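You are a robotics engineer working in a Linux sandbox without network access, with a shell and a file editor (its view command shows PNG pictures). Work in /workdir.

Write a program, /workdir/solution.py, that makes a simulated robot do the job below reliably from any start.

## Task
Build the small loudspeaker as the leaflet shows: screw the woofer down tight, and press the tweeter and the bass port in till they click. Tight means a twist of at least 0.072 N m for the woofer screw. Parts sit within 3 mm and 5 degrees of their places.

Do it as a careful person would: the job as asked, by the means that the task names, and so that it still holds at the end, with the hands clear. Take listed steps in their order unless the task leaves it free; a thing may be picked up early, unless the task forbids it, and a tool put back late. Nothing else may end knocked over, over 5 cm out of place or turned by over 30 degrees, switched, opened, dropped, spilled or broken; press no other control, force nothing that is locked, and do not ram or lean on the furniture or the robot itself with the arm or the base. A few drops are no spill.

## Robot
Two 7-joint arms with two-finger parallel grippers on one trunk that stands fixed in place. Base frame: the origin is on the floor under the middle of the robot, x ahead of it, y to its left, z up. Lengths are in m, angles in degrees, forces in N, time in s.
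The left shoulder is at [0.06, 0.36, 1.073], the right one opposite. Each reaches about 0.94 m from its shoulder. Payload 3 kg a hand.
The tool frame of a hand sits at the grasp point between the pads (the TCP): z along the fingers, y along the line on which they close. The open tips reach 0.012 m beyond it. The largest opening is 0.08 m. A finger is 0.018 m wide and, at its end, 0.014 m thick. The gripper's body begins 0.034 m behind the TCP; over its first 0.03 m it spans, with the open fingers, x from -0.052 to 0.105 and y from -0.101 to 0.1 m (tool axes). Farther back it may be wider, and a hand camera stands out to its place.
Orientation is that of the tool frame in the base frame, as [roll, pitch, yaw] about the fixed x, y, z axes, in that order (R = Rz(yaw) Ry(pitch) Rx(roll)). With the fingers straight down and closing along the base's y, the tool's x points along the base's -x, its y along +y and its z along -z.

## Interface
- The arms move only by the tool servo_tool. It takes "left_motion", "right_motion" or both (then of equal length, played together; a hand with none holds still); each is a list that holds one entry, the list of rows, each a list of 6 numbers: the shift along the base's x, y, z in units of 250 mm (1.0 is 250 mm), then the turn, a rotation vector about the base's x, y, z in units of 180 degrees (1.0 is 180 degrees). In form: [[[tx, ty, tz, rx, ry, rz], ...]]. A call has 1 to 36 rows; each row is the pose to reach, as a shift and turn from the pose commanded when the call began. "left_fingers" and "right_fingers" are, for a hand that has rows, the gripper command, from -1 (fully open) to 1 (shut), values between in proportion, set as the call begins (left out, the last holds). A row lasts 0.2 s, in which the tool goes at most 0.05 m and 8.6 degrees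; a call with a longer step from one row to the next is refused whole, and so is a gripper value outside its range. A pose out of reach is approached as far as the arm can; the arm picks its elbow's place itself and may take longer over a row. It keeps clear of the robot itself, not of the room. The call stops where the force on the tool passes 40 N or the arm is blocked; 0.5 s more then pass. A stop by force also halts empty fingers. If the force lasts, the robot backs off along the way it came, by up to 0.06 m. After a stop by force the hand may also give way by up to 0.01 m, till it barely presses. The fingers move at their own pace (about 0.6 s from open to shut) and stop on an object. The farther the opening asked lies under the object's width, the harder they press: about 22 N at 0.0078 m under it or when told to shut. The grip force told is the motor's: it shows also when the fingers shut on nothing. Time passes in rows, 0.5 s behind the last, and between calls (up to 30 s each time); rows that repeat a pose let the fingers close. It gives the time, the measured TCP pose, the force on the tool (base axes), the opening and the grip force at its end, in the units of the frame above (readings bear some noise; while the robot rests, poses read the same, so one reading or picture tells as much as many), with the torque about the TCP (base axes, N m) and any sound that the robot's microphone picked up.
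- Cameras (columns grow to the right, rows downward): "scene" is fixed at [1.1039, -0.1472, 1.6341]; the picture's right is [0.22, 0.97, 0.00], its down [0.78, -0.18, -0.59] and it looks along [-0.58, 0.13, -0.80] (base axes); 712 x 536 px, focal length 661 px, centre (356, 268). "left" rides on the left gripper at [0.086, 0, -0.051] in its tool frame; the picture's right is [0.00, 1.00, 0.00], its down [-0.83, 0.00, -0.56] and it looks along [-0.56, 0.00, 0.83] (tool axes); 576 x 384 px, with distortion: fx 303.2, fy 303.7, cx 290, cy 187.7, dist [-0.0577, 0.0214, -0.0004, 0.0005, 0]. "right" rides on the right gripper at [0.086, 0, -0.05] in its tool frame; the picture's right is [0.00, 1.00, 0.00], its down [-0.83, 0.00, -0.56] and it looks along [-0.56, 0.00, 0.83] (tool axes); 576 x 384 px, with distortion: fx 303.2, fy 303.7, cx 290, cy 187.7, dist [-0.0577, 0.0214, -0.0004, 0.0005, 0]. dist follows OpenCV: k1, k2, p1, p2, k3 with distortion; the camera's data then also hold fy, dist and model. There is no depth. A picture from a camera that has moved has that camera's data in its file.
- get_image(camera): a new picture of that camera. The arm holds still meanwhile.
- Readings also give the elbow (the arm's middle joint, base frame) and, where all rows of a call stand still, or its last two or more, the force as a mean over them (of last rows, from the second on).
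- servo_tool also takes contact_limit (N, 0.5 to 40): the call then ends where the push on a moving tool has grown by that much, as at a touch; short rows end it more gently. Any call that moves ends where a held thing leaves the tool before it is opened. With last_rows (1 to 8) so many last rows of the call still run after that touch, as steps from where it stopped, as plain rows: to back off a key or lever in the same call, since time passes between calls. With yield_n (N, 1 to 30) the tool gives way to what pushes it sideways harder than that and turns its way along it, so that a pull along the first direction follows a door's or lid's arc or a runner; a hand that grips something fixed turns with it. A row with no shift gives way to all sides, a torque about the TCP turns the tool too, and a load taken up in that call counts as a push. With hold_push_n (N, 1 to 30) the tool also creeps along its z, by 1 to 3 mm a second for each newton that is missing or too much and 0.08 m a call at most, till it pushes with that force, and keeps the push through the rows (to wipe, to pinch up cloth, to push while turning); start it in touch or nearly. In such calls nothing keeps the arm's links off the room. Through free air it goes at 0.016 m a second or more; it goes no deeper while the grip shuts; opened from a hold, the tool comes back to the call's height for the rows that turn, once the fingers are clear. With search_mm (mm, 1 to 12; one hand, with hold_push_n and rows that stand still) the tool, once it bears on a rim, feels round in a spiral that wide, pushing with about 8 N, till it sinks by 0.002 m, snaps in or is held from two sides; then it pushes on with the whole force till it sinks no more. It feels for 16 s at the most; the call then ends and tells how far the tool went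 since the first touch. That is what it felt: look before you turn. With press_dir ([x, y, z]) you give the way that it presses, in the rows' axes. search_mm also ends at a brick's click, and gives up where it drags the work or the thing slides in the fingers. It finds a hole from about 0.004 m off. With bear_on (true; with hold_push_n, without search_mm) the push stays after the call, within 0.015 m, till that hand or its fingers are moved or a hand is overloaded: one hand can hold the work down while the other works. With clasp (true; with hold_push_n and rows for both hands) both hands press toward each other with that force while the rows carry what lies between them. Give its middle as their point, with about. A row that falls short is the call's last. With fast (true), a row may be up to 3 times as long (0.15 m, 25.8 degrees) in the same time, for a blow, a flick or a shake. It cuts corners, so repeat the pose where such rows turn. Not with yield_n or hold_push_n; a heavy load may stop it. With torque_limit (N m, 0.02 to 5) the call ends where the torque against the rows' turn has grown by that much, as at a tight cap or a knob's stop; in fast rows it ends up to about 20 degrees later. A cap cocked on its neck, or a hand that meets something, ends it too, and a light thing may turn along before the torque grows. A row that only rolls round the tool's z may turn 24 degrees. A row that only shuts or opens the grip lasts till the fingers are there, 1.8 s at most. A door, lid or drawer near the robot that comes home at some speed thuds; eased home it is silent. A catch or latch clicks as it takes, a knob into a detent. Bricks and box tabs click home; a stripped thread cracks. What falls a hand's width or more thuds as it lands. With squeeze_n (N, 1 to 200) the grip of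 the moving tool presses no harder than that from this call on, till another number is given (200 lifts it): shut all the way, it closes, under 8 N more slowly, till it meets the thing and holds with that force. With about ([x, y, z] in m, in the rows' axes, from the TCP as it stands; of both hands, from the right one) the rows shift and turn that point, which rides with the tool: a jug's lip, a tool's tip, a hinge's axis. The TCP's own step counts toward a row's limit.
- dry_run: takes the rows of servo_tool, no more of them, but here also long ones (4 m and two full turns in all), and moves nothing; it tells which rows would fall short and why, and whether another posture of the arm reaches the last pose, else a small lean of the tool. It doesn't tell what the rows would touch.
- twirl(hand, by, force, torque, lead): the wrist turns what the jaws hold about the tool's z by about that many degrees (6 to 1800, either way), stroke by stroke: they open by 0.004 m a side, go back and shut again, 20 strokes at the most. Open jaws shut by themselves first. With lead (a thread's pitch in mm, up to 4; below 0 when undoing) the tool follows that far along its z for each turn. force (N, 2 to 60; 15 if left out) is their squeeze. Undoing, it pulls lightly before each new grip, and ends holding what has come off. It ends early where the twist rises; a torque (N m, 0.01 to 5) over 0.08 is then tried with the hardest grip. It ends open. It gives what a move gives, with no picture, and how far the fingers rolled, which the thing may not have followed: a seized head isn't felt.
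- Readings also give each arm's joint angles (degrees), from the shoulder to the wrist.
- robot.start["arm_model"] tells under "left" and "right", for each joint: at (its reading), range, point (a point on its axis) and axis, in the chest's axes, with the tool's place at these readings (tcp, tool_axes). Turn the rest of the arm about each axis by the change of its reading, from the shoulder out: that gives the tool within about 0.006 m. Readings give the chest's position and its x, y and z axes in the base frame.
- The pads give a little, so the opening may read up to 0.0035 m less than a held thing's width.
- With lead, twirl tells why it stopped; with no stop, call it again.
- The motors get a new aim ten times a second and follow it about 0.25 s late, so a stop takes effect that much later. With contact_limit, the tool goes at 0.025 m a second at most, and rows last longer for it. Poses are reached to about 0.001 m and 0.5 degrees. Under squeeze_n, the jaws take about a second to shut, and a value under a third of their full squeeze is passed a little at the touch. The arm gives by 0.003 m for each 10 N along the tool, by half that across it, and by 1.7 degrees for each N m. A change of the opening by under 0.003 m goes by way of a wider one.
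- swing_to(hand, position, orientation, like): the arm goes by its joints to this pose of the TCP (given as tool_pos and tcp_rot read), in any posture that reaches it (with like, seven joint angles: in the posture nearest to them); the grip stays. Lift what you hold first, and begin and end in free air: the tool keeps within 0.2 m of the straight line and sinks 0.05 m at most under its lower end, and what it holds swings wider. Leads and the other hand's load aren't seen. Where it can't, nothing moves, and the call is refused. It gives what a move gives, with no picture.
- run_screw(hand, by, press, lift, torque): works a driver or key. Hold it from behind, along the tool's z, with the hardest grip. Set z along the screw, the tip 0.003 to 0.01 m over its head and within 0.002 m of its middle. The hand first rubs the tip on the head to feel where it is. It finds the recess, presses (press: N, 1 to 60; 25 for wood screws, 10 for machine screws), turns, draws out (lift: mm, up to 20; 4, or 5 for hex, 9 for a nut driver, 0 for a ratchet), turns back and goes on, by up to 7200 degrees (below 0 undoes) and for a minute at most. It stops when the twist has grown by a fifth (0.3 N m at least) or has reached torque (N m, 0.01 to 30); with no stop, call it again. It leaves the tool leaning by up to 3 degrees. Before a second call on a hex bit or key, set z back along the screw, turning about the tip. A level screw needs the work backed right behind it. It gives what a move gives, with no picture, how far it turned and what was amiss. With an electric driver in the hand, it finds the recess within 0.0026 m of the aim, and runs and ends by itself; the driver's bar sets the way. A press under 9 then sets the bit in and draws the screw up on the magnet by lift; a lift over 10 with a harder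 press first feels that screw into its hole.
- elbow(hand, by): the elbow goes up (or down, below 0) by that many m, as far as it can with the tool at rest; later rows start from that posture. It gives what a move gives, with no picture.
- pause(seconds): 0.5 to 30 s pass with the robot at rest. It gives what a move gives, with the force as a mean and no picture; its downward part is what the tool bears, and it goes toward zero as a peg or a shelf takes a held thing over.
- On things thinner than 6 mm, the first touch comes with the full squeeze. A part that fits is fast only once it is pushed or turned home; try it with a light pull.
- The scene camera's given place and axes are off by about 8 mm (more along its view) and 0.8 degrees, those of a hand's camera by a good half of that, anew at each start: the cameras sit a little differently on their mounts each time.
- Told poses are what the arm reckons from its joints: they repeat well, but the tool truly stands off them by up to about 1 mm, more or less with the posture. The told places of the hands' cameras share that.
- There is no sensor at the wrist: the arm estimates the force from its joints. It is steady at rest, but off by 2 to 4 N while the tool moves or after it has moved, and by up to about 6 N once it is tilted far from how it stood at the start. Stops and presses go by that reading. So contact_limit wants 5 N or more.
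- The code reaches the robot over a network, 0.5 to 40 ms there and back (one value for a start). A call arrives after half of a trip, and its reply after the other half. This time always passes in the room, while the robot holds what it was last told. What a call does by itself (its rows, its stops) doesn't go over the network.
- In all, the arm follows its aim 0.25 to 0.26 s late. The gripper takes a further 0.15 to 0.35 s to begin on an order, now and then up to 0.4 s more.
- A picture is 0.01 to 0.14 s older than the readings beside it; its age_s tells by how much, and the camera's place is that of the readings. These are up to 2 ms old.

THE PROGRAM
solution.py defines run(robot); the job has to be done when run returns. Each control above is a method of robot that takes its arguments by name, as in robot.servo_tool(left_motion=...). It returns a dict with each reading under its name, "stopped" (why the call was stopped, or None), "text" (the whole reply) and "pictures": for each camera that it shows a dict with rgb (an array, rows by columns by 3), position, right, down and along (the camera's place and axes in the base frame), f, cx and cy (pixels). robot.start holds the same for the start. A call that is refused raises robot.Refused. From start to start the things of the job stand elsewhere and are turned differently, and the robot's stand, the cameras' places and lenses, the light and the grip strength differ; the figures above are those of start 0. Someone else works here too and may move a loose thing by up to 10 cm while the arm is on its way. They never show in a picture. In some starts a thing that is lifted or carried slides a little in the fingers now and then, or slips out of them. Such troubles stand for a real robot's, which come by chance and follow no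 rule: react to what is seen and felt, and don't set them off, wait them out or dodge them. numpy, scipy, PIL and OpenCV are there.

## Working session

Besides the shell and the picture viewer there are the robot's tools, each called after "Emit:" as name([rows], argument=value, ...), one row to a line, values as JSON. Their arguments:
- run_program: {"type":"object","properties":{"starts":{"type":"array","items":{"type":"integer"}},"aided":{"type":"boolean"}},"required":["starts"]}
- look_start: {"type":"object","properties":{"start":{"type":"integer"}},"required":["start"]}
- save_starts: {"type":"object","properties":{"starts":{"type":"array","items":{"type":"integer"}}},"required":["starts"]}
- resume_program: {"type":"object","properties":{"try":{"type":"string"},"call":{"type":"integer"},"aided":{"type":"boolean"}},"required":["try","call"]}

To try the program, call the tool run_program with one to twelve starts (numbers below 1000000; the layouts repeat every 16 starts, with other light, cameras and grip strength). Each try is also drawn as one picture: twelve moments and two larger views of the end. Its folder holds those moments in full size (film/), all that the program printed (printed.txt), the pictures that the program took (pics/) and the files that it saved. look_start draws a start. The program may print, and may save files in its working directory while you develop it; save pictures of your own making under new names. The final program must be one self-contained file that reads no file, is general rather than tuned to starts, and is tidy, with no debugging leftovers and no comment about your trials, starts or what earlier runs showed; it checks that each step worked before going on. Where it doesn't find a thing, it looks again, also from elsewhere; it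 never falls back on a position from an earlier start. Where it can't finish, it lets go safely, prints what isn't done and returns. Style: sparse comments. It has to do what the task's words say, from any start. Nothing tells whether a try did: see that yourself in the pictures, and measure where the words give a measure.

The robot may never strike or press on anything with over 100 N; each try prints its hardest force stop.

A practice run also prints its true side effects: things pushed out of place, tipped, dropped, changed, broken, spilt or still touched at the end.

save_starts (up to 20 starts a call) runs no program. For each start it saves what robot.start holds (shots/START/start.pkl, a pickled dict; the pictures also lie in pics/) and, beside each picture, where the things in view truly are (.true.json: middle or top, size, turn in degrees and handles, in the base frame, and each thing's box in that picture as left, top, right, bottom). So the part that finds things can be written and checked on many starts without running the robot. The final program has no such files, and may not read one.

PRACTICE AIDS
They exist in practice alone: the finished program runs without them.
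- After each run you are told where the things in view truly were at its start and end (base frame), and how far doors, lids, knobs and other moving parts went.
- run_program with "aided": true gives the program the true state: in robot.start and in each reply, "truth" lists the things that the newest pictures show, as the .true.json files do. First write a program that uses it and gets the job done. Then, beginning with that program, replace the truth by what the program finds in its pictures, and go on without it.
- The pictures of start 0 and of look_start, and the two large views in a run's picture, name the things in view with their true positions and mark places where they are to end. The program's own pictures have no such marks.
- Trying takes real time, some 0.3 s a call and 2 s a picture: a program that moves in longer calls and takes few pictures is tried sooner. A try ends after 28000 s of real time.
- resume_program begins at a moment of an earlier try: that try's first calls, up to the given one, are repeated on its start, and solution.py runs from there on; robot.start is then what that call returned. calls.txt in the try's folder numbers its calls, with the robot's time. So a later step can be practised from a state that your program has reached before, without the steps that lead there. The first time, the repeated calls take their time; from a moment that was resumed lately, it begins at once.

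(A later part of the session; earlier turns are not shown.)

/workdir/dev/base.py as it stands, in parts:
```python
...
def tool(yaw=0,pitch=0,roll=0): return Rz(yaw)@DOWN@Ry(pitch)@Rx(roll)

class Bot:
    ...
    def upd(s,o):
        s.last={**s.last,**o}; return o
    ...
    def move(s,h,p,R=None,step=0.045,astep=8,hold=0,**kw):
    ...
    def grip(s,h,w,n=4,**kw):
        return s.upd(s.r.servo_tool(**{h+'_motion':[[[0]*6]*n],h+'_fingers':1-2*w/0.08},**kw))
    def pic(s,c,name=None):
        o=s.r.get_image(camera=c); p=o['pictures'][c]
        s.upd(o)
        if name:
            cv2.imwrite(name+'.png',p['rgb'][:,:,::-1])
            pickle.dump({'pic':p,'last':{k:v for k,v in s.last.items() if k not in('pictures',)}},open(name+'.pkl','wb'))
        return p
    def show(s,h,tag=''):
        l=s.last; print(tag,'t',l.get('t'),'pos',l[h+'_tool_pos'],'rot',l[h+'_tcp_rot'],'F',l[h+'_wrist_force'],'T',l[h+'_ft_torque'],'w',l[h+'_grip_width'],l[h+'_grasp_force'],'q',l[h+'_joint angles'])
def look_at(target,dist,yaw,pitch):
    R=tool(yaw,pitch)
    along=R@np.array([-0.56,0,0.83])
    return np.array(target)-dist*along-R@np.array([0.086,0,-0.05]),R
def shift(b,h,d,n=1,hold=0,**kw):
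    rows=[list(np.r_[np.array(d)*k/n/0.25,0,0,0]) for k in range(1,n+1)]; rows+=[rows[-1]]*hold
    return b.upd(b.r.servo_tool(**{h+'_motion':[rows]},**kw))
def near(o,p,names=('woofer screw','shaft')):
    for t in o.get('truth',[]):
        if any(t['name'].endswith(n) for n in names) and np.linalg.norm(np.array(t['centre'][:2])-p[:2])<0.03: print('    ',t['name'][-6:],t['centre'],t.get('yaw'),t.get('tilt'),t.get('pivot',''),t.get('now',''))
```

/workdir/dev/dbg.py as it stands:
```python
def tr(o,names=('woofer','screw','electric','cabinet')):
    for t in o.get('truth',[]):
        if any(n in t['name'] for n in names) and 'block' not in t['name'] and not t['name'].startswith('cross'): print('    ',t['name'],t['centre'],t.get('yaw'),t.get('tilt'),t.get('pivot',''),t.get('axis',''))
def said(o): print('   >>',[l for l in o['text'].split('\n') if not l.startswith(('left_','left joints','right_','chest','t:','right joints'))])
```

Emit:
resume_program(try="006_start0", call=27, aided=true)

```text
start 0: the program ran to its end; ended at 48 s after 16 calls; force stops 0; side effects: nearfield tool power is still touched; picture: runs/008_start0/film.png
truly, at the start (base frame, m): loudspeaker cabinet middle [0.555, -0.012, 0.78], turned 0.0 degrees; woofer middle [0.404, -0.02, 0.753], turned 114.0 degrees; woofer screw middle [0.566, -0.139, 0.74], turned 154.0 degrees; woofer screw middle [0.489, 0.136, 0.74], turned -74.0 degrees; woofer screw middle [0.629, 0.003, 0.74], turned 1.0 degrees; woofer screw middle [0.482, -0.067, 0.74], turned -170.0 degrees; tweeter middle [0.394, 0.14, 0.742], turned 108.0 degrees; bass port middle [0.421, 0.076, 0.762], turned 168.0 degrees; loudspeaker leaflet middle [0.674, 0.306, 0.863], turned 15.0 degrees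; electric cross screwdriver middle [0.764, 0.071, 0.889], turned 26.0 degrees; way bar (green end pushed in: it drives in; red: o middle [0.767, 0.066, 0.838], slid to 0.005 (shut -0.005, open 0.005); electric cross screwdriver shaft middle [0.764, 0.071, 0.785], turned to -0.0 degrees (shut 0.0, open 360.0); yellow screwdriver block middle [0.764, 0.071, 0.765], turned 26.0 degrees; cross screwdriver middle [0.756, -0.103, 0.745], turned 2.0 degrees; woofer screw block middle [0.715, -0.027, 0.742], turned 0.0 degrees
truly, at the end (base frame, m): loudspeaker cabinet middle [0.555, -0.012, 0.78], turned 0.0 degrees; woofer middle [0.555, -0.012, 0.819], turned 90.0 degrees; woofer screw middle [0.566, -0.14, 0.74], turned 154.0 degrees; woofer screw middle [0.489, 0.136, 0.74], turned -74.0 degrees; woofer screw middle [0.629, 0.003, 0.74], turned 1.0 degrees; woofer screw middle [0.482, -0.067, 0.74], turned -170.0 degrees; tweeter middle [0.394, 0.14, 0.742], turned 108.0 degrees; bass port middle [0.421, 0.076, 0.762], turned 168.0 degrees; electric cross screwdriver middle [0.566, -0.138, 0.918], turned -26.0 degrees; way bar (green end pushed in: it drives in; red: o middle [0.564, -0.143, 0.867], slid to 0.005 (shut -0.005, open 0.005); electric cross screwdriver shaft middle [0.566, -0.138, 0.814], turned to 0.0 degrees (shut 0.0, open 360.0); cross screwdriver middle [0.756, -0.103, 0.745], turned 2.0 degrees; woofer screw block middle [0.715, -0.027, 0.742], turned 0.0 degrees; yellow screwdriver block middle [0.764, 0.071, 0.765], turned 26.0 degrees; driver valve middle [0.899, -0.092, 0.786], turned -115.0 degrees; power valve middle [0.899, -0.012, 0.804], turned -130.0 degrees
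truly, parts that move: way bar (green end pushed in: it drives in; red: o slides from -5 (shut) to 5 (open) mm: 5 at the start, 5 to 5 on the way, 5 at the end; electric cross screwdriver shaft turns from 0 (shut) to 360 (open) degrees: -0 at the start, -0 to -0 on the way, 0 at the end
      screw [0.566, -0.139, 0.74] 154.0 0  
      shaft [0.567, -0.138, 0.802] None None [0.567, -0.138, 0.753] -0.0
0 t 40.3 pos [0.567, -0.1388, 0.9426] rot [179.7, 0.0, 154.1] F [0.5, -1.6, -1.8] T [0.17, 0.19, 0.19] w 0.0418 22.1 q [31.9, 37.3, 16.3, 85.1, -11.7, 59.4, 25.1]
   >> []
      screw [0.567, -0.138, 0.74] 154.0 6  
      shaft [0.567, -0.138, 0.797] None None [0.567, -0.138, 0.748] -0.0
1 t 41.6 pos [0.567, -0.1388, 0.9427] rot [179.7, 0.0, 154.1] F [0.5, -1.5, -1.9] T [0.16, 0.21, 0.19] w 0.0418 22.0 q [31.9, 37.3, 16.3, 85.1, -11.7, 59.4, 25.1]
   >> []
      screw [0.567, -0.138, 0.74] 154.0 5  
      shaft [0.567, -0.138, 0.797] None None [0.567, -0.138, 0.748] -0.0
2 t 43.0 pos [0.5668, -0.139, 0.9416] rot [179.7, 0.0, 154.1] F [0.7, -1.6, -1.4] T [0.18, 0.18, 0.13] w 0.0418 21.6 q [31.9, 37.4, 16.3, 85.1, -11.7, 59.3, 25.1]
   >> []
      screw [0.567, -0.138, 0.74] 154.0 6  
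      shaft [0.567, -0.138, 0.796] None None [0.567, -0.138, 0.747] -0.0
3 t 44.3 pos [0.5668, -0.139, 0.9413] rot [179.7, -0.1, 154.1] F [0.6, -1.8, 1.0] T [0.21, 0.23, 0.12] w 0.0418 22.4 q [31.9, 37.4, 16.3, 85.1, -11.7, 59.3, 25.1]
   >> []
      screw [0.567, -0.138, 0.74] 154.0 6  
      shaft [0.567, -0.138, 0.796] None None [0.567, -0.138, 0.747] 0.0
4 t 45.6 pos [0.5668, -0.1391, 0.9413] rot [179.8, 0.0, 154.1] F [0.6, -2.1, 4.1] T [0.23, 0.28, 0.11] w 0.0418 22.0 q [31.9, 37.4, 16.3, 85.1, -11.7, 59.3, 25.0]
   >> []
      screw [0.567, -0.138, 0.74] 154.0 4  
      shaft [0.567, -0.138, 0.796] None None [0.567, -0.138, 0.747] 0.0
4 t 48.1 pos [0.5661, -0.1387, 0.959] rot [179.7, 0.0, 154.1] F [0.1, -0.5, -2.8] T [0.01, -0.06, -0.06] w 0.0418 21.6 q [31.8, 36.1, 16.5, 84.6, -11.3, 61.1, 24.9]
   >> []
      screw [0.566, -0.14, 0.74] 154.0 3  
      shaft [0.566, -0.138, 0.814] None None [0.567, -0.137, 0.765] 0.0
```

```bash
cd /workdir; cat > dev/e3.py <<'E'
def run(robot):
    b=Bot(robot); h='left'; S=np.array([0.566,-0.139])
    b.move(h,[0.5665,-0.139,0.950],tool(-26)); b.move(h,[0.5657,-0.1398,0.947],tool(-26)); b.pic('right'); near(b.last,S)
    shift(b,h,[0,0,-0.003],2)
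    for k in range(5):
        o=shift(b,h,[0,0,-0.001],2,2); b.show(h,k); b.pic('right',f'dn{k}'); near(b.last,S)
    o=shift(b,h,[0,0,0.01],16,2); b.show(h,k); said(o); b.pic('right',f'up'); near(b.last,S)
    o=b.upd(robot.run_screw(hand=h,by=360,press=5,lift=20)); said(o); b.show(h,'picked'); b.pic(h,'d_pick'); b.pic('right','d_pick_s'); near(b.last,S)
E
cat dev/base.py dev/dbg.py dev/e3.py > solution.py
```

```text
(no output)
```

Emit:
resume_program(try="006_start0", call=27, aided=true)

```text
start 0: the program ran to its end; ended at 144 s after 19 calls; force stops 0; side effects: nearfield tool power is still touched; picture: runs/009_start0/film.png
truly, at the start (base frame, m): loudspeaker cabinet middle [0.555, -0.012, 0.78], turned 0.0 degrees; woofer middle [0.404, -0.02, 0.753], turned 114.0 degrees; woofer screw middle [0.566, -0.139, 0.74], turned 154.0 degrees; woofer screw middle [0.489, 0.136, 0.74], turned -74.0 degrees; woofer screw middle [0.629, 0.003, 0.74], turned 1.0 degrees; woofer screw middle [0.482, -0.067, 0.74], turned -170.0 degrees; tweeter middle [0.394, 0.14, 0.742], turned 108.0 degrees; bass port middle [0.421, 0.076, 0.762], turned 168.0 degrees; loudspeaker leaflet middle [0.674, 0.306, 0.863], turned 15.0 degrees; electric cross screwdriver middle [0.764, 0.071, 0.889], turned 26.0 degrees; way bar (green end pushed in: it drives in; red: o middle [0.767, 0.066, 0.838], slid to 0.005 (shut -0.005, open 0.005); electric cross screwdriver shaft middle [0.764, 0.071, 0.785], turned to -0.0 degrees (shut 0.0, open 360.0); yellow screwdriver block middle [0.764, 0.071, 0.765], turned 26.0 degrees; cross screwdriver middle [0.756, -0.103, 0.745], turned 2.0 degrees; woofer screw block middle [0.715, -0.027, 0.742],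 turned 0.0 degrees
truly, at the end (base frame, m): loudspeaker cabinet middle [0.555, -0.012, 0.78], turned 0.0 degrees; woofer middle [0.555, -0.012, 0.819], turned 90.0 degrees; woofer screw middle [0.566, -0.138, 0.74], turned 1.0 degrees; woofer screw middle [0.489, 0.136, 0.74], turned -74.0 degrees; woofer screw middle [0.629, 0.003, 0.74], turned 1.0 degrees; woofer screw middle [0.482, -0.067, 0.74], turned -170.0 degrees; tweeter middle [0.394, 0.14, 0.742], turned 108.0 degrees; bass port middle [0.421, 0.076, 0.762], turned 168.0 degrees; electric cross screwdriver middle [0.565, -0.137, 0.902], turned -92.0 degrees; way bar (green end pushed in: it drives in; red: o middle [0.561, -0.137, 0.852], slid to 0.005 (shut -0.005, open 0.005); electric cross screwdriver shaft middle [0.566, -0.137, 0.798], turned to -448.2 degrees (shut 0.0, open 360.0); cross screwdriver middle [0.756, -0.103, 0.745], turned 2.0 degrees; woofer screw block middle [0.715, -0.027, 0.742], turned 0.0 degrees; yellow screwdriver block middle [0.764, 0.071, 0.765], turned 26.0 degrees; driver valve middle [0.899, -0.092, 0.786], turned -115.0 degrees; power valve middle [0.899, -0.012, 0.804], turned -130.0 degrees
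truly, parts that move: way bar (green end pushed in: it drives in; red: o slides from -5 (shut) to 5 (open) mm: 5 at the start, 5 to 5 on the way, 5 at the end; electric cross screwdriver shaft turns from 0 (shut) to 360 (open) degrees: -0 at the start, -448.2 to -0 on the way, -448.2 at the end
      screw [0.566, -0.139, 0.74] 154.0 0  
      shaft [0.566, -0.138, 0.802] None None [0.566, -0.138, 0.753] -0.0
0 t 40.3 pos [0.5661, -0.1393, 0.9435] rot [179.7, 0.0, 154.4] F [0.5, -0.8, -2.0] T [0.1, 0.17, 0.25] w 0.0418 22.1 q [31.9, 37.2, 16.3, 85.1, -11.6, 59.5, 25.4]
      screw [0.566, -0.139, 0.74] 154.0 0  
      shaft [0.566, -0.138, 0.798] None None [0.567, -0.138, 0.749] -0.0
1 t 41.6 pos [0.5661, -0.1395, 0.9422] rot [179.7, 0.0, 154.4] F [0.4, -0.9, -2.3] T [0.15, 0.18, 0.22] w 0.0418 22.4 q [32.0, 37.2, 16.2, 85.2, -11.7, 59.4, 25.4]
      screw [0.566, -0.139, 0.74] 154.0 3  
      shaft [0.566, -0.138, 0.797] None None [0.567, -0.138, 0.748] -0.0
2 t 43.0 pos [0.5661, -0.1395, 0.9415] rot [179.7, 0.0, 154.4] F [0.4, -1.3, -1.7] T [0.21, 0.14, 0.21] w 0.0418 21.9 q [32.0, 37.3, 16.2, 85.2, -11.7, 59.3, 25.4]
      screw [0.566, -0.139, 0.74] 154.0 3  
      shaft [0.567, -0.138, 0.796] None None [0.567, -0.138, 0.747] -0.0
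3 t 44.3 pos [0.5661, -0.1396, 0.9414] rot [179.8, 0.0, 154.4] F [0.2, -1.8, 0.6] T [0.2, 0.15, 0.22] w 0.0418 21.9 q [31.9, 37.3, 16.2, 85.2, -11.6, 59.2, 25.4]
      screw [0.566, -0.139, 0.74] 154.0 2  
      shaft [0.567, -0.139, 0.796] None None [0.567, -0.138, 0.747] -0.0
4 t 45.6 pos [0.566, -0.1397, 0.9413] rot [179.8, 0.0, 154.4] F [0.1, -2.1, 3.6] T [0.21, 0.16, 0.18] w 0.0418 22.3 q [31.9, 37.3, 16.2, 85.2, -11.6, 59.2, 25.4]
      screw [0.566, -0.139, 0.74] 154.0 2  
      shaft [0.566, -0.139, 0.796] None None [0.567, -0.139, 0.747] -0.0
4 t 49.7 pos [0.5662, -0.139, 0.9492] rot [179.7, 0.0, 154.4] F [0.1, -0.3, -2.1] T [0.13, -0.05, -0.01] w 0.0418 21.6 q [31.9, 36.7, 16.3, 85.0, -11.5, 60.0, 25.3]
   >> []
      screw [0.566, -0.139, 0.74] 154.0 0  
      shaft [0.566, -0.138, 0.804] None None [0.567, -0.138, 0.755] -0.0
   >> ['turned: 0.0', 'stopped: the bit has found no recess']
picked t 143.7 pos [0.565, -0.1365, 0.9435] rot [179.5, 0.3, 88.4] F [0.7, -1.7, -2.3] T [0.21, 0.41, -0.02] w 0.0418 22.1 q [23.6, 38.2, 26.6, 86.5, -19.0, 59.3, -36.7]
      screw [0.566, -0.138, 0.74] 1.0 14  
      shaft [0.566, -0.137, 0.798] None None [0.567, -0.138, 0.749] -448.2
```

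```bash
cd /workdir; cat > dev/e4.py <<'E'
def run(robot):
    b=Bot(robot); h='right'
    b.move(h,[0.42,0.03,0.90],tool(0))
    b.move(h,[0.42,0.03,0.782],tool(0),step=0.02); b.move(h,[0.42,0.03,0.782],tool(0))
    b.grip(h,0,6)
    b.move(h,[0.42,0.03,0.90],step=0.02)
    b.move(h,[0.555,-0.012,0.90],tool(-5))
    o=b.move(h,[0.555,-0.012,0.84],tool(-5),step=0.005,contact_limit=6); b.show(h,'down')
    o=b.grip(h,0.08,5)
    b.move(h,[0.555,-0.012,0.93])
    S=np.array([0.719,-0.137])
    b.move(h,[*S,0.90],tool(90),right_fingers=0.4); b.move(h,[*S,0.80],tool(90)); b.pic(h,'s_over'); tr(b.last)
    b.move(h,[*S,0.7575],tool(90),step=0.01);b.move(h,[*S,0.7575],tool(90)); b.pic(h,'s_at')
    b.grip(h,0,6); b.show(h,'grip'); b.pic(h,'s_grip'); near(b.last,S)
    H=np.array([0.697,-0.027])
    b.move(h,[*S,0.81],tool(90),step=0.02); b.pic(h,'s_up'); near(b.last,S)
    b.move(h,[*H,0.81],tool(90)); b.move(h,[*H,0.785],tool(90)); b.move(h,[*H,0.785],tool(90)); b.pic(h,'s_hole'); near(b.last,H); b.show(h)
    b.move(h,[*H,0.769],tool(90),step=0.002,contact_limit=5); b.show(h); b.pic(h,'s_in'); near(b.last,H)
    b.grip(h,0.02,6); b.move(h,[*H,0.81],tool(90)); b.pic(h,'s_left'); near(b.last,H)
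    b.move(h,[0.65,-0.3,0.95],tool(90)); b.move('right',*look_at([*H,0.78],0.4,90,-30)); 
    h='left'; D=np.array([0.722,0.127])
    b.move(h,[*D,1.03],tool(-9)); b.move(h,[*D,0.93],tool(-9),step=0.02); b.grip(h,0,6); b.move(h,[*D,1.06],step=0.02)
    b.move(h,[*H,1.06],tool(-20)); b.move(h,[*H,0.975],tool(-20)); b.move(h,[*H,0.975],tool(-20)); b.pic(h,'d_over'); b.pic('right','d_over_s'); near(b.last,H)
E
cat dev/base.py dev/dbg.py dev/e4.py > solution.py
```

```text
(no output)
```

Emit:
run_program(starts=[1], aided=true)

```text
start 1: the program ran to its end; ended at 48 s after 39 calls; force stops 1, the hardest at 40 N; side effects: nearfield tool power is still touched; picture: runs/010_start1/film.png
truly, at the start (base frame, m): loudspeaker cabinet middle [0.555, -0.012, 0.78], turned 0.0 degrees; woofer middle [0.42, 0.03, 0.753], turned -175.0 degrees; woofer screw middle [0.341, -0.01, 0.74], turned -177.0 degrees; woofer screw middle [0.631, 0.127, 0.74], turned -6.0 degrees; woofer screw middle [0.843, -0.062, 0.74], turned 62.0 degrees; woofer screw middle [0.719, -0.137, 0.74], turned -67.0 degrees; tweeter middle [0.52, 0.165, 0.742], turned -166.0 degrees; bass port middle [0.384, -0.053, 0.762], turned -177.0 degrees; loudspeaker leaflet middle [0.633, 0.342, 0.863], turned 4.0 degrees; electric cross screwdriver middle [0.722, 0.127, 0.889], turned -9.0 degrees; way bar (green end pushed in: it drives in; red: o middle [0.721, 0.123, 0.838], slid to 0.005 (shut -0.005, open 0.005); electric cross screwdriver shaft middle [0.722, 0.128, 0.785], turned to -0.0 degrees (shut 0.0, open 360.0); yellow screwdriver block middle [0.722, 0.128, 0.765], turned -9.0 degrees; cross screwdriver middle [0.74, -0.1, 0.745], turned 0.0 degrees;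 woofer screw block middle [0.715, -0.027, 0.742], turned 0.0 degrees; driver valve middle [0.899, -0.092, 0.786], turned -115.0 degrees
truly, at the end (base frame, m): loudspeaker cabinet middle [0.555, -0.012, 0.78], turned 0.0 degrees; woofer middle [0.555, -0.012, 0.819], turned -180.0 degrees; woofer screw middle [0.341, -0.01, 0.74], turned -177.0 degrees; woofer screw middle [0.631, 0.127, 0.74], turned -6.0 degrees; woofer screw middle [0.843, -0.062, 0.74], turned 62.0 degrees; woofer screw middle [0.705, -0.028, 0.757], turned -82.0 degrees; tweeter middle [0.52, 0.165, 0.742], turned -166.0 degrees; bass port middle [0.384, -0.053, 0.762], turned -177.0 degrees; electric cross screwdriver middle [0.697, -0.026, 0.934], turned -20.0 degrees; way bar (green end pushed in: it drives in; red: o middle [0.695, -0.03, 0.884], slid to 0.005 (shut -0.005, open 0.005); electric cross screwdriver shaft middle [0.697, -0.025, 0.83], turned to -0.0 degrees (shut 0.0, open 360.0); woofer screw block middle [0.715, -0.027, 0.742], turned 0.0 degrees; cross screwdriver middle [0.74, -0.1, 0.745], turned 0.0 degrees; power valve middle [0.899, -0.012, 0.804], turned -130.0 degrees; yellow screwdriver block middle [0.722, 0.128, 0.765], turned -9.0 degrees; power valve middle [0.899, 0.068, 0.804], turned -75.0 degrees
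truly, parts that move: way bar (green end pushed in: it drives in; red: o slides from -5 (shut) to 5 (open) mm: 5 at the start, 5 to 5 on the way, 5 at the end; electric cross screwdriver shaft turns from 0 (shut) to 360 (open) degrees: -0 at the start, -0 to -0 on the way, -0 at the end
   >> ["stopped in row 12 (right hand): the force on the tool changed by as much as was asked; the commanded pose now lies on the row's line, as far along as the tool got"]
down t 13.6 pos [0.5554, -0.0118, 0.8483] rot [179.9, 0.1, 174.9] F [-0.5, 0.5, -0.5] T [-0.34, -0.22, 0.03] w 0.0571 34.7 q [23.0, 28.6, 12.2, 115.2, -9.7, 37.0, 46.6]
     loudspeaker cabinet [0.555, -0.012, 0.78] 0.0 0  
     woofer [0.555, -0.012, 0.819] -180.0 0  
     woofer screw [0.341, -0.01, 0.74] -177.0 0  
     woofer screw [0.631, 0.127, 0.74] -6.0 0  
     woofer screw [0.843, -0.062, 0.74] 62.0 0  
     woofer screw [0.719, -0.137, 0.74] -67.0 0  
     electric cross screwdriver shaft [0.722, 0.128, 0.785] None None [0.722, 0.128, 0.736] [0.0, -0.01, 1.0]
grip t 25.1 pos [0.7191, -0.1361, 0.7579] rot [-179.8, -0.1, -90.0] F [-2.4, 0.2, 1.2] T [-0.33, -0.4, 0.13] w 0.0078 34.0 q [3.2, 53.4, 18.3, 88.2, -22.5, 41.9, -58.6]
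      screw [0.719, -0.137, 0.741] -67.0 1  
      screw [0.718, -0.138, 0.792] -67.0 1  
   >> ['stops so far: 1, the hardest at 40 N', 'stopped in row 1 (right hand): the force on the tool passed its limit at 40 N (the readings are from after the stop); the commanded pose is now the measured one']
   >> ['stops so far: 1, the hardest at 40 N']
      screw [0.696, -0.027, 0.776] -67.0 2  
 t 29.3 pos [0.6965, -0.0265, 0.7934] rot [178.6, 0.5, -89.8] F [-6.6, -1.1, 17.5] T [-0.24, 1.06, 0.19] w 0.0078 34.4 q [11.5, 54.0, 20.6, 81.1, -20.5, 49.7, -52.3]
   >> ['stops so far: 1, the hardest at 40 N', "stopped in row 3 (right hand): the force on the tool changed by as much as was asked; the commanded pose now lies on the row's line, as far along as the tool got"]
 t 30.5 pos [0.6964, -0.0266, 0.7925] rot [178.0, 0.5, -89.7] F [-1.5, 1.8, 2.0] T [-0.32, -0.09, 0.01] w 0.0078 34.2 q [11.4, 54.3, 20.8, 80.6, -20.3, 50.4, -52.7]
      screw [0.696, -0.027, 0.775] -67.0 3  
      screw [0.705, -0.028, 0.757] -82.0 78  
      screw [0.705, -0.028, 0.757] -82.0 78  
      shaft [0.697, -0.025, 0.83] None None [0.697, -0.025, 0.781] -0.0
```

```bash
cd /workdir; cat runs/010_start1/calls.txt | sed -n 12,22p; cat > dev/e4b.py <<'E'
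def run(robot):
    b=Bot(robot); h='right'
    H=np.array([0.7335,-0.0263])
    b.move(h,[*H,0.81],tool(90)); b.move(h,[*H,0.785],tool(90)); b.move(h,[*H,0.785],tool(90)); b.pic(h,'s_hole'); near(b.last,H); b.show(h)
    b.move(h,[*H,0.769],tool(90),step=0.002,contact_limit=5); b.show(h); b.pic(h,'s_in'); near(b.last,H)
    b.grip(h,0.02,6); b.move(h,[*H,0.81],tool(90)); b.pic(h,'s_left'); near(b.last,H)
    b.move(h,[0.72,-0.3,0.95],tool(90)); b.move('right',*look_at([*H,0.78],0.4,90,-30)); 
    h='left'; D=np.array([0.722,0.127])
    b.move(h,[*D,1.03],tool(-9)); b.move(h,[*D,0.93],tool(-9),step=0.02); b.grip(h,0,6); b.move(h,[*D,1.06],step=0.02)
    H=np.array([0.733,-0.028])
    b.move(h,[*H,1.06],tool(-20)); b.move(h,[*H,0.97],tool(-20)); b.move(h,[*H,0.97],tool(-20)); b.pic(h,'d_over'); b.pic('right','d_over_s'); near(b.last,H)
E
cat dev/base.py dev/dbg.py dev/e4b.py > solution.py
```

```text
12 20.6 s get_image
13 22.2 s servo_tool
14 22.9 s servo_tool
15 23.0 s get_image
16 25.1 s servo_tool
17 25.2 s get_image
18 26.3 s servo_tool
19 26.4 s get_image
20 27.6 s servo_tool
21 28.6 s servo_tool
22 29.3 s servo_tool
```

Emit:
resume_program(try="010_start1", call=19, aided=true)

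```text
start 1: the program ran to its end; ended at 51 s after 20 calls; force stops 0; side effects: nearfield tool power is still touched; picture: runs/011_start1/film.png
truly, at the start (base frame, m): loudspeaker cabinet middle [0.555, -0.012, 0.78], turned 0.0 degrees; woofer middle [0.42, 0.03, 0.753], turned -175.0 degrees; woofer screw middle [0.341, -0.01, 0.74], turned -177.0 degrees; woofer screw middle [0.631, 0.127, 0.74], turned -6.0 degrees; woofer screw middle [0.843, -0.062, 0.74], turned 62.0 degrees; woofer screw middle [0.719, -0.137, 0.74], turned -67.0 degrees; tweeter middle [0.52, 0.165, 0.742], turned -166.0 degrees; bass port middle [0.384, -0.053, 0.762], turned -177.0 degrees; loudspeaker leaflet middle [0.633, 0.342, 0.863], turned 4.0 degrees; electric cross screwdriver middle [0.722, 0.127, 0.889], turned -9.0 degrees; way bar (green end pushed in: it drives in; red: o middle [0.721, 0.123, 0.838], slid to 0.005 (shut -0.005, open 0.005); electric cross screwdriver shaft middle [0.722, 0.128, 0.785], turned to -0.0 degrees (shut 0.0, open 360.0); yellow screwdriver block middle [0.722, 0.128, 0.765], turned -9.0 degrees; cross screwdriver middle [0.74, -0.1, 0.745], turned 0.0 degrees; woofer screw block middle [0.715, -0.027, 0.742], turned 0.0 degrees; driver valve middle [0.899, -0.092, 0.786], turned -115.0 degrees
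truly, at the end (base frame, m): loudspeaker cabinet middle [0.555, -0.012, 0.78], turned 0.0 degrees; woofer middle [0.555, -0.012, 0.819], turned -180.0 degrees; woofer screw middle [0.341, -0.01, 0.74], turned -177.0 degrees; woofer screw middle [0.631, 0.127, 0.74], turned -6.0 degrees; woofer screw middle [0.843, -0.062, 0.74], turned 62.0 degrees; woofer screw middle [0.733, -0.027, 0.756], turned -67.0 degrees; tweeter middle [0.52, 0.165, 0.742], turned -166.0 degrees; bass port middle [0.384, -0.053, 0.762], turned -177.0 degrees; electric cross screwdriver middle [0.733, -0.027, 0.929], turned -19.0 degrees; way bar (green end pushed in: it drives in; red: o middle [0.732, -0.032, 0.878], slid to 0.005 (shut -0.005, open 0.005); electric cross screwdriver shaft middle [0.734, -0.027, 0.825], turned to -0.0 degrees (shut 0.0, open 360.0); woofer screw block middle [0.715, -0.027, 0.742], turned 0.0 degrees; power valve middle [0.899, -0.012, 0.804], turned -130.0 degrees; cross screwdriver middle [0.74, -0.1, 0.745], turned 0.0 degrees; power valve middle [0.899, 0.068, 0.804], turned -75.0 degrees; driver valve middle [0.899, -0.092, 0.786], turned -115.0 degrees
truly, parts that move: way bar (green end pushed in: it drives in; red: o slides from -5 (shut) to 5 (open) mm: 5 at the start, 5 to 5 on the way, 5 at the end; electric cross screwdriver shaft turns from 0 (shut) to 360 (open) degrees: -0 at the start, -0 to -0 on the way, -0 at the end
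      screw [0.734, -0.027, 0.768] -67.0 1  
 t 29.1 pos [0.7337, -0.0262, 0.7853] rot [179.9, 0.2, -90.0] F [-0.8, 2.0, 1.9] T [-0.4, -0.11, -0.01] w 0.0078 34.1 q [13.2, 60.6, 19.4, 69.5, -20.9, 53.3, -54.2]
   >> ["stopped in row 9 (right hand): the force on the tool changed by as much as was asked; the commanded pose now lies on the row's line, as far along as the tool got"]
 t 31.6 pos [0.7344, -0.0264, 0.773] rot [179.9, 0.1, -90.0] F [-2.5, 1.8, 2.4] T [-0.44, -0.26, 0.01] w 0.0078 34.2 q [13.5, 62.1, 19.0, 68.6, -21.0, 52.6, -54.2]
      screw [0.734, -0.027, 0.756] -67.0 1  
      screw [0.733, -0.027, 0.756] -67.0 0  
      screw [0.733, -0.027, 0.756] -67.0 0  
      shaft [0.734, -0.027, 0.825] None None [0.734, -0.026, 0.776] -0.0
```

```bash
cd /workdir; tail -3 runs/011_start1/calls.txt; cat > dev/e4c.py <<'E'
def run(robot):
    b=Bot(robot); h='left'
    H=np.array([0.7325,-0.0285])
    b.move(h,[*H,0.966],tool(-20)); b.pic('right','d_over_s'); near(b.last,H); b.show(h)
    o=b.upd(robot.run_screw(hand=h,by=360,press=5,lift=20)); said(o); b.show(h,'picked'); b.pic(h,'d_pick'); b.pic('right','d_pick_s'); near(b.last,H)
    shift(b,h,[0,0,0.02],3); b.pic('right','d_pick_s2'); near(b.last,H)
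E
cat dev/base.py dev/dbg.py dev/e4c.py > solution.py
```

```text
37 50.8 s servo_tool
38 50.8 s get_image
39 50.9 s get_image
```

Emit:
resume_program(try="011_start1", call=39, aided=true)

```text
start 1: the program ran to its end; ended at 146 s after 7 calls; force stops 0; side effects: nearfield tool power is still touched; picture: runs/012_start1/film.png
truly, at the start (base frame, m): loudspeaker cabinet middle [0.555, -0.012, 0.78], turned 0.0 degrees; woofer middle [0.42, 0.03, 0.753], turned -175.0 degrees; woofer screw middle [0.341, -0.01, 0.74], turned -177.0 degrees; woofer screw middle [0.631, 0.127, 0.74], turned -6.0 degrees; woofer screw middle [0.843, -0.062, 0.74], turned 62.0 degrees; woofer screw middle [0.719, -0.137, 0.74], turned -67.0 degrees; tweeter middle [0.52, 0.165, 0.742], turned -166.0 degrees; bass port middle [0.384, -0.053, 0.762], turned -177.0 degrees; loudspeaker leaflet middle [0.633, 0.342, 0.863], turned 4.0 degrees; electric cross screwdriver middle [0.722, 0.127, 0.889], turned -9.0 degrees; way bar (green end pushed in: it drives in; red: o middle [0.721, 0.123, 0.838], slid to 0.005 (shut -0.005, open 0.005); electric cross screwdriver shaft middle [0.722, 0.128, 0.785], turned to -0.0 degrees (shut 0.0, open 360.0); yellow screwdriver block middle [0.722, 0.128, 0.765], turned -9.0 degrees; cross screwdriver middle [0.74, -0.1, 0.745], turned 0.0 degrees; woofer screw block middle [0.715, -0.027, 0.742], turned 0.0 degrees; driver valve middle [0.899, -0.092, 0.786], turned -115.0 degrees
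truly, at the end (base frame, m): loudspeaker cabinet middle [0.555, -0.012, 0.78], turned 0.0 degrees; woofer middle [0.555, -0.012, 0.819], turned -180.0 degrees; woofer screw middle [0.341, -0.01, 0.74], turned -177.0 degrees; woofer screw middle [0.631, 0.127, 0.74], turned -6.0 degrees; woofer screw middle [0.843, -0.062, 0.74], turned 62.0 degrees; woofer screw middle [0.733, -0.027, 0.756], turned -151.0 degrees; tweeter middle [0.52, 0.165, 0.742], turned -166.0 degrees; bass port middle [0.384, -0.053, 0.762], turned -177.0 degrees; electric cross screwdriver middle [0.734, -0.026, 0.936], turned -86.0 degrees; way bar (green end pushed in: it drives in; red: o middle [0.729, -0.026, 0.886], slid to 0.005 (shut -0.005, open 0.005); electric cross screwdriver shaft middle [0.734, -0.026, 0.833], turned to -425.0 degrees (shut 0.0, open 360.0); power valve middle [0.899, -0.012, 0.804], turned -130.0 degrees; woofer screw block middle [0.714, -0.027, 0.742], turned 0.0 degrees; cross screwdriver middle [0.74, -0.1, 0.745], turned 0.0 degrees; power valve middle [0.899, 0.068, 0.804], turned -75.0 degrees; driver valve middle [0.899, -0.092, 0.786], turned -115.0 degrees
truly, parts that move: way bar (green end pushed in: it drives in; red: o slides from -5 (shut) to 5 (open) mm: 5 at the start, 5 to 5 on the way, 5 at the end; electric cross screwdriver shaft turns from 0 (shut) to 360 (open) degrees: -0 at the start, -425 to -0 on the way, -425 at the end
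      screw [0.733, -0.027, 0.756] -67.0 0  
      shaft [0.733, -0.028, 0.822] None None [0.733, -0.028, 0.773] -0.0
 t 50.1 pos [0.7333, -0.028, 0.9664] rot [-179.6, 0.0, 159.8] F [0.0, 0.3, -1.6] T [0.03, -0.08, 0.22] w 0.0418 33.5 q [23.7, 51.6, 11.3, 55.9, -8.8, 73.2, 13.1]
   >> ['turned: 0.0', 'stopped: the bit has found no recess']
picked t 144.3 pos [0.7345, -0.0265, 0.9576] rot [-179.6, 0.0, 93.8] F [0.8, 1.3, -2.7] T [-0.08, 0.23, 0.18] w 0.0418 33.3 q [19.1, 53.4, 19.7, 55.5, -16.1, 73.6, -50.4]
      screw [0.733, -0.027, 0.756] -151.0 8  
      shaft [0.734, -0.026, 0.813] None None [0.734, -0.026, 0.764] -425.0
      screw [0.733, -0.027, 0.756] -151.0 8  
      shaft [0.734, -0.026, 0.833] None None [0.734, -0.026, 0.783] -425.0
```

```bash
cd /workdir; cat > dev/e4d.py <<'E'
def run(robot):
    b=Bot(robot); h='right'
    H=np.array([0.5862,-0.0425])
    b.move(h,[0.719,-0.137,0.90],tool(90)); b.move(h,[*H,0.89],tool(90)); b.move(h,[*H,0.864],tool(90)); b.move(h,[*H,0.864],tool(90)); b.pic(h,'s_hole'); near(b.last,H); b.show(h)
    b.move(h,[*H,0.846],tool(90),step=0.002,contact_limit=5); b.show(h); b.pic(h,'s_in'); near(b.last,H)
    b.grip(h,0.02,6); b.move(h,[*H,0.89],tool(90)); b.pic(h,'s_left'); near(b.last,H)
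    b.move(h,[0.6,-0.3,0.95],tool(90)); b.move('right',*look_at([*H,0.85],0.36,90,-40)); 
    h='left'; D=np.array([0.722,0.127])
    b.move(h,[*D,1.03],tool(-9)); b.move(h,[*D,0.93],tool(-9),step=0.02); b.grip(h,0,6); b.move(h,[*D,1.09],step=0.02)
    H=np.array([0.586,-0.0435])
    b.move(h,[*H,1.09],tool(-20)); b.move(h,[*H,1.046],tool(-20)); b.move(h,[*H,1.046],tool(-20)); b.pic(h,'d_over'); b.pic('right','d_over_s'); near(b.last,H)
    o=b.upd(robot.run_screw(hand=h,by=3600,press=15,lift=4,torque=0.1)); said(o); b.show(h,'driven'); b.pic(h,'d_pick'); b.pic('right','d_pick_s'); near(b.last,H)
E
cat dev/base.py dev/dbg.py dev/e4d.py > solution.py
```

```text
(no output)
```

Emit:
resume_program(try="010_start1", call=19, aided=true)

```text
start 1: the program ran to its end; ended at 76 s after 24 calls; force stops 1, the hardest at 40 N; side effects: nearfield tool power is still touched; picture: runs/013_start1/film.png
truly, at the start (base frame, m): loudspeaker cabinet middle [0.555, -0.012, 0.78], turned 0.0 degrees; woofer middle [0.42, 0.03, 0.753], turned -175.0 degrees; woofer screw middle [0.341, -0.01, 0.74], turned -177.0 degrees; woofer screw middle [0.631, 0.127, 0.74], turned -6.0 degrees; woofer screw middle [0.843, -0.062, 0.74], turned 62.0 degrees; woofer screw middle [0.719, -0.137, 0.74], turned -67.0 degrees; tweeter middle [0.52, 0.165, 0.742], turned -166.0 degrees; bass port middle [0.384, -0.053, 0.762], turned -177.0 degrees; loudspeaker leaflet middle [0.633, 0.342, 0.863], turned 4.0 degrees; electric cross screwdriver middle [0.722, 0.127, 0.889], turned -9.0 degrees; way bar (green end pushed in: it drives in; red: o middle [0.721, 0.123, 0.838], slid to 0.005 (shut -0.005, open 0.005); electric cross screwdriver shaft middle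 [0.722, 0.128, 0.785], turned to -0.0 degrees (shut 0.0, open 360.0); yellow screwdriver block middle [0.722, 0.128, 0.765], turned -9.0 degrees; cross screwdriver middle [0.74, -0.1, 0.745], turned 0.0 degrees; woofer screw block middle [0.715, -0.027, 0.742], turned 0.0 degrees; driver valve middle [0.899, -0.092, 0.786], turned -115.0 degrees
truly, at the end (base frame, m): loudspeaker cabinet middle [0.556, -0.011, 0.78], turned -4.0 degrees; woofer middle [0.555, -0.01, 0.819], turned 176.0 degrees; woofer screw middle [0.341, -0.01, 0.74], turned -177.0 degrees; woofer screw middle [0.631, 0.127, 0.74], turned -6.0 degrees; woofer screw middle [0.843, -0.062, 0.74], turned 62.0 degrees; woofer screw middle [0.584, -0.044, 0.827], turned -164.0 degrees; tweeter middle [0.52, 0.165, 0.742], turned -166.0 degrees; bass port middle [0.384, -0.053, 0.762], turned -177.0 degrees; electric cross screwdriver middle [0.585, -0.043, 0.989], turned -18.0 degrees; way bar (green end pushed in: it drives in; red: o middle [0.583, -0.048, 0.938], slid to 0.005 (shut -0.005, open 0.005); electric cross screwdriver shaft middle [0.585, -0.043, 0.885], turned to -2797.9 degrees (shut 0.0, open 360.0); woofer screw block middle [0.715, -0.027, 0.742], turned 0.0 degrees; cross screwdriver middle [0.74, -0.1, 0.745], turned 0.0 degrees; yellow screwdriver block middle [0.722, 0.128, 0.765], turned -9.0 degrees; power valve middle [0.899, -0.012, 0.804], turned -130.0 degrees; driver valve middle [0.899, -0.092, 0.786], turned -115.0 degrees
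truly, parts that move: way bar (green end pushed in: it drives in; red: o slides from -5 (shut) to 5 (open) mm: 5 at the start, 5 to 5 on the way, 5 at the end; electric cross screwdriver shaft turns from 0 (shut) to 360 (open) degrees: -0 at the start, -2797.9 to -0 on the way, -2797.9 at the end
      screw [0.587, -0.044, 0.847] -67.0 1  
 t 30.3 pos [0.5871, -0.043, 0.8637] rot [179.7, 0.2, -90.3] F [-1.1, 1.4, 1.9] T [-0.34, -0.21, -0.11] w 0.0078 34.2 q [6.7, 30.4, 25.3, 112.3, -18.5, 41.5, -46.7]
   >> ["stopped in row 8 (right hand): the force on the tool changed by as much as was asked; the commanded pose now lies on the row's line, as far along as the tool got"]
 t 32.5 pos [0.5863, -0.0426, 0.854] rot [-179.9, -0.1, -90.2] F [-2.8, 0.8, 1.2] T [-0.25, -0.29, 0.02] w 0.0078 34.1 q [7.5, 31.3, 24.5, 112.5, -19.7, 40.3, -45.8]
      screw [0.586, -0.043, 0.837] -67.0 1  
      screw [0.586, -0.043, 0.832] -67.0 0  
      screw [0.586, -0.043, 0.832] -67.0 0  
      shaft [0.587, -0.043, 0.902] None None [0.587, -0.042, 0.853] -0.0
   >> ['stops so far: 1, the hardest at 40 N', 'stopped: the force on the tool passed its limit at 40 N (the readings are from after the stop); the commanded pose is now the measured one', 'turned: 0.0']
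driven t 76.0 pos [0.5846, -0.0439, 1.0275] rot [-179.9, 0.4, 161.7] F [1.4, 0.4, -2.3] T [0.05, 0.17, 0.25] w 0.0418 34.5 q [24.2, 22.4, 15.6, 95.5, -6.7, 62.6, 23.4]
      screw [0.584, -0.044, 0.827] -164.0 0  
      shaft [0.585, -0.043, 0.885] None None [0.585, -0.043, 0.836] -2797.9
```

```bash
cd /workdir; tail -6 runs/013_start1/calls.txt; cat > dev/e4e.py <<'E'
def run(robot):
    b=Bot(robot); h='left'
    H=np.array([0.586,-0.043])
    b.move(h,[0.5856,-0.0438,1.040],tool(-20)); b.show(h); b.pic('right'); near(b.last,H)
    o=shift(b,h,[0,0,-0.012],8,contact_limit=5); b.show(h); said(o); b.pic('right'); near(b.last,H)
    for k in range(7):
        o=shift(b,h,[0,0,0],5,hold_push_n=12); b.show(h,k); said(o); b.pic('right',f'dr{k}'); near(b.last,H)
    shift(b,h,[0,0,0.02],4); b.pic('right','up'); near(b.last,H)
E
cat dev/base.py dev/dbg.py dev/e4e.py > solution.py
```

```text
38 50.1 s servo_tool
39 50.1 s get_image
40 50.2 s get_image
41 76.0 s run_screw
42 76.0 s get_image
43 76.1 s get_image
```

Emit:
resume_program(try="013_start1", call=40, aided=true)

```text
start 1: the program ran to its end; ended at 65 s after 20 calls; force stops 1, the hardest at 40 N; side effects: nearfield tool power is still touched; picture: runs/014_start1/film.png
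truly, at the start (base frame, m): loudspeaker cabinet middle [0.555, -0.012, 0.78], turned 0.0 degrees; woofer middle [0.42, 0.03, 0.753], turned -175.0 degrees; woofer screw middle [0.341, -0.01, 0.74], turned -177.0 degrees; woofer screw middle [0.631, 0.127, 0.74], turned -6.0 degrees; woofer screw middle [0.843, -0.062, 0.74], turned 62.0 degrees; woofer screw middle [0.719, -0.137, 0.74], turned -67.0 degrees; tweeter middle [0.52, 0.165, 0.742], turned -166.0 degrees; bass port middle [0.384, -0.053, 0.762], turned -177.0 degrees; loudspeaker leaflet middle [0.633, 0.342, 0.863], turned 4.0 degrees; electric cross screwdriver middle [0.722, 0.127, 0.889], turned -9.0 degrees; way bar (green end pushed in: it drives in; red: o middle [0.721, 0.123, 0.838], slid to 0.005 (shut -0.005, open 0.005); electric cross screwdriver shaft middle [0.722, 0.128, 0.785], turned to -0.0 degrees (shut 0.0, open 360.0); yellow screwdriver block middle [0.722, 0.128, 0.765], turned -9.0 degrees; cross screwdriver middle [0.74, -0.1, 0.745], turned 0.0 degrees; woofer screw block middle [0.715, -0.027, 0.742], turned 0.0 degrees; driver valve middle [0.899, -0.092, 0.786], turned -115.0 degrees
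truly, at the end (base frame, m): loudspeaker cabinet middle [0.555, -0.012, 0.78], turned 0.0 degrees; woofer middle [0.555, -0.012, 0.819], turned 180.0 degrees; woofer screw middle [0.341, -0.01, 0.74], turned -177.0 degrees; woofer screw middle [0.631, 0.127, 0.74], turned -6.0 degrees; woofer screw middle [0.843, -0.062, 0.74], turned 62.0 degrees; woofer screw middle [0.586, -0.043, 0.827], turned -177.0 degrees; tweeter middle [0.52, 0.165, 0.742], turned -166.0 degrees; bass port middle [0.384, -0.053, 0.762], turned -177.0 degrees; electric cross screwdriver middle [0.586, -0.043, 1.008], turned -19.0 degrees; way bar (green end pushed in: it drives in; red: o middle [0.585, -0.048, 0.957], slid to 0.005 (shut -0.005, open 0.005); electric cross screwdriver shaft middle [0.586, -0.043, 0.904], turned to -2564.7 degrees (shut 0.0, open 360.0); cross screwdriver middle [0.74, -0.1, 0.745], turned 0.0 degrees; woofer screw block middle [0.715, -0.027, 0.742], turned 0.0 degrees; yellow screwdriver block middle [0.722, 0.128, 0.765], turned -9.0 degrees; power valve middle [0.899, -0.012, 0.804], turned -130.0 degrees; power valve middle [0.899, 0.068, 0.804], turned -75.0 degrees
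truly, parts that move: way bar (green end pushed in: it drives in; red: o slides from -5 (shut) to 5 (open) mm: 5 at the start, 5 to 5 on the way, 5 at the end; electric cross screwdriver shaft turns from 0 (shut) to 360 (open) degrees: -0 at the start, -2564.7 to -0 on the way, -2564.7 at the end
 tool got"]
      screw [0.586, -0.043, 0.832] -70.0 0  
      shaft [0.586, -0.043, 0.889] None None [0.586, -0.043, 0.84] -0.0
0 t 54.4 pos [0.5853, -0.044, 1.0326] rot [-180.0, 0.1, 160.0] F [-0.4, 0.6, 7.2] T [-0.05, 0.1, 0.22] w 0.0418 34.3 q [24.0, 22.5, 15.9, 94.5, -6.7, 63.8, 21.6]
   >> []
      screw [0.586, -0.043, 0.831] -14.0 0  
      shaft [0.586, -0.043, 0.888] None None [0.586, -0.043, 0.839] -304.8
1 t 56.0 pos [0.5854, -0.0441, 1.0316] rot [179.9, 0.0, 160.0] F [-0.7, 0.4, 6.8] T [0.05, 0.22, 0.15] w 0.0418 33.9 q [24.0, 22.6, 15.8, 94.4, -6.8, 63.9, 21.7]
   >> []
      screw [0.586, -0.043, 0.83] -159.0 0  
      shaft [0.586, -0.043, 0.887] None None [0.586, -0.043, 0.838] -811.0
2 t 57.6 pos [0.5854, -0.0441, 1.0304] rot [-180.0, 0.1, 160.0] F [-0.1, 1.6, 6.9] T [-0.04, 0.25, 0.2] w 0.0418 34.4 q [24.0, 22.7, 15.8, 94.6, -6.8, 63.6, 21.7]
   >> []
      screw [0.586, -0.043, 0.829] 13.0 0  
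      shaft [0.586, -0.043, 0.886] None None [0.586, -0.043, 0.837] -1360.5
3 t 59.2 pos [0.5855, -0.0441, 1.029] rot [-180.0, 0.0, 160.0] F [1.0, 2.4, 8.3] T [-0.06, 0.27, 0.3] w 0.0418 33.9 q [24.0, 22.8, 15.8, 94.6, -6.8, 63.5, 21.7]
   >> []
      screw [0.586, -0.043, 0.827] 131.0 0  
      shaft [0.586, -0.043, 0.884] None None [0.586, -0.043, 0.835] -1963.8
4 t 60.8 pos [0.5857, -0.0438, 1.0286] rot [180.0, 0.4, 160.0] F [1.0, 0.3, 8.8] T [-0.05, 0.41, 0.08] w 0.0418 34.8 q [24.0, 22.6, 15.8, 95.1, -6.9, 62.9, 21.8]
   >> []
      screw [0.586, -0.043, 0.827] -150.0 0  
      shaft [0.586, -0.043, 0.884] None None [0.586, -0.043, 0.835] -2370.0
5 t 62.4 pos [0.5861, -0.0435, 1.0273] rot [-179.9, 0.6, 160.5] F [-0.2, 0.0, 8.4] T [-0.21, -0.17, 0.33] w 0.0418 33.6 q [24.0, 22.5, 15.7, 95.4, -6.9, 62.5, 22.2]
   >> []
      screw [0.586, -0.043, 0.827] -174.0 0  
      shaft [0.586, -0.043, 0.883] None None [0.586, -0.043, 0.834] -2500.1
6 t 63.5 pos [0.586, -0.0432, 1.0279] rot [180.0, 0.6, 160.6] F [-0.3, -0.8, 1.1] T [0.22, -0.01, 0.19] w 0.0418 33.7 q [24.0, 22.4, 15.7, 95.4, -6.9, 62.5, 22.3]
   >> ['stops so far: 1, the hardest at 40 N', 'stopped in row 3 (left hand): the force on the tool passed its limit at 40 N (the readings are from after the stop); the commanded pose is now the measured one']
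      screw [0.586, -0.043, 0.827] -177.0 0  
      shaft [0.586, -0.043, 0.884] None None [0.586, -0.043, 0.835] -2564.7
      screw [0.586, -0.043, 0.827] -177.0 0  
      shaft [0.586, -0.043, 0.904] None None [0.586, -0.043, 0.855] -2564.7
```

```bash
cd /workdir; sed -n 41,60p runs/014_start1/calls.txt | tr '\n' ';'; cat > dev/e4f.py <<'E'
def brief(b,h,tag=''):
    l=b.last; print(tag,'t',l['t'],l[h+'_tool_pos'],l[h+'_tcp_rot'],'F',l[h+'_wrist_force'],'T',l[h+'_ft_torque'],[x[:70] for x in l['text'].split('\n') if not x.startswith(('left_','left joints','right_','chest','t:','right joints'))])
def run(robot):
    b=Bot(robot); h='left'
    H=np.array([0.586,-0.043])
    for k in range(4):
        o=shift(b,h,[0,0,0],3,hold_push_n=25); brief(b,h,k); b.pic('right'); near(b.last,H)
        if o['stopped']: break
    for k in range(5):
        o=b.upd(robot.pause(seconds=0.5)); brief(b,h,k)
    b.pic('right'); near(b.last,H)
    shift(b,h,[0,0,0.02],4); brief(b,h); b.pic('right','up'); near(b.last,H)
E
cat dev/base.py dev/dbg.py dev/e4f.py > solution.py
```

```text
41 50.8 s servo_tool;42 50.8 s get_image;43 52.9 s servo_tool;44 52.9 s get_image;45 54.4 s servo_tool;46 54.5 s get_image;47 56.0 s servo_tool;48 56.1 s get_image;49 57.6 s servo_tool;50 57.6 s get_image;51 59.2 s servo_tool;52 59.2 s get_image;53 60.8 s servo_tool;54 60.8 s get_image;55 62.4 s servo_tool;56 62.4 s get_image;57 63.5 s servo_tool;58 63.6 s get_image;59 64.9 s servo_tool;60 65.0 s get_image;
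```

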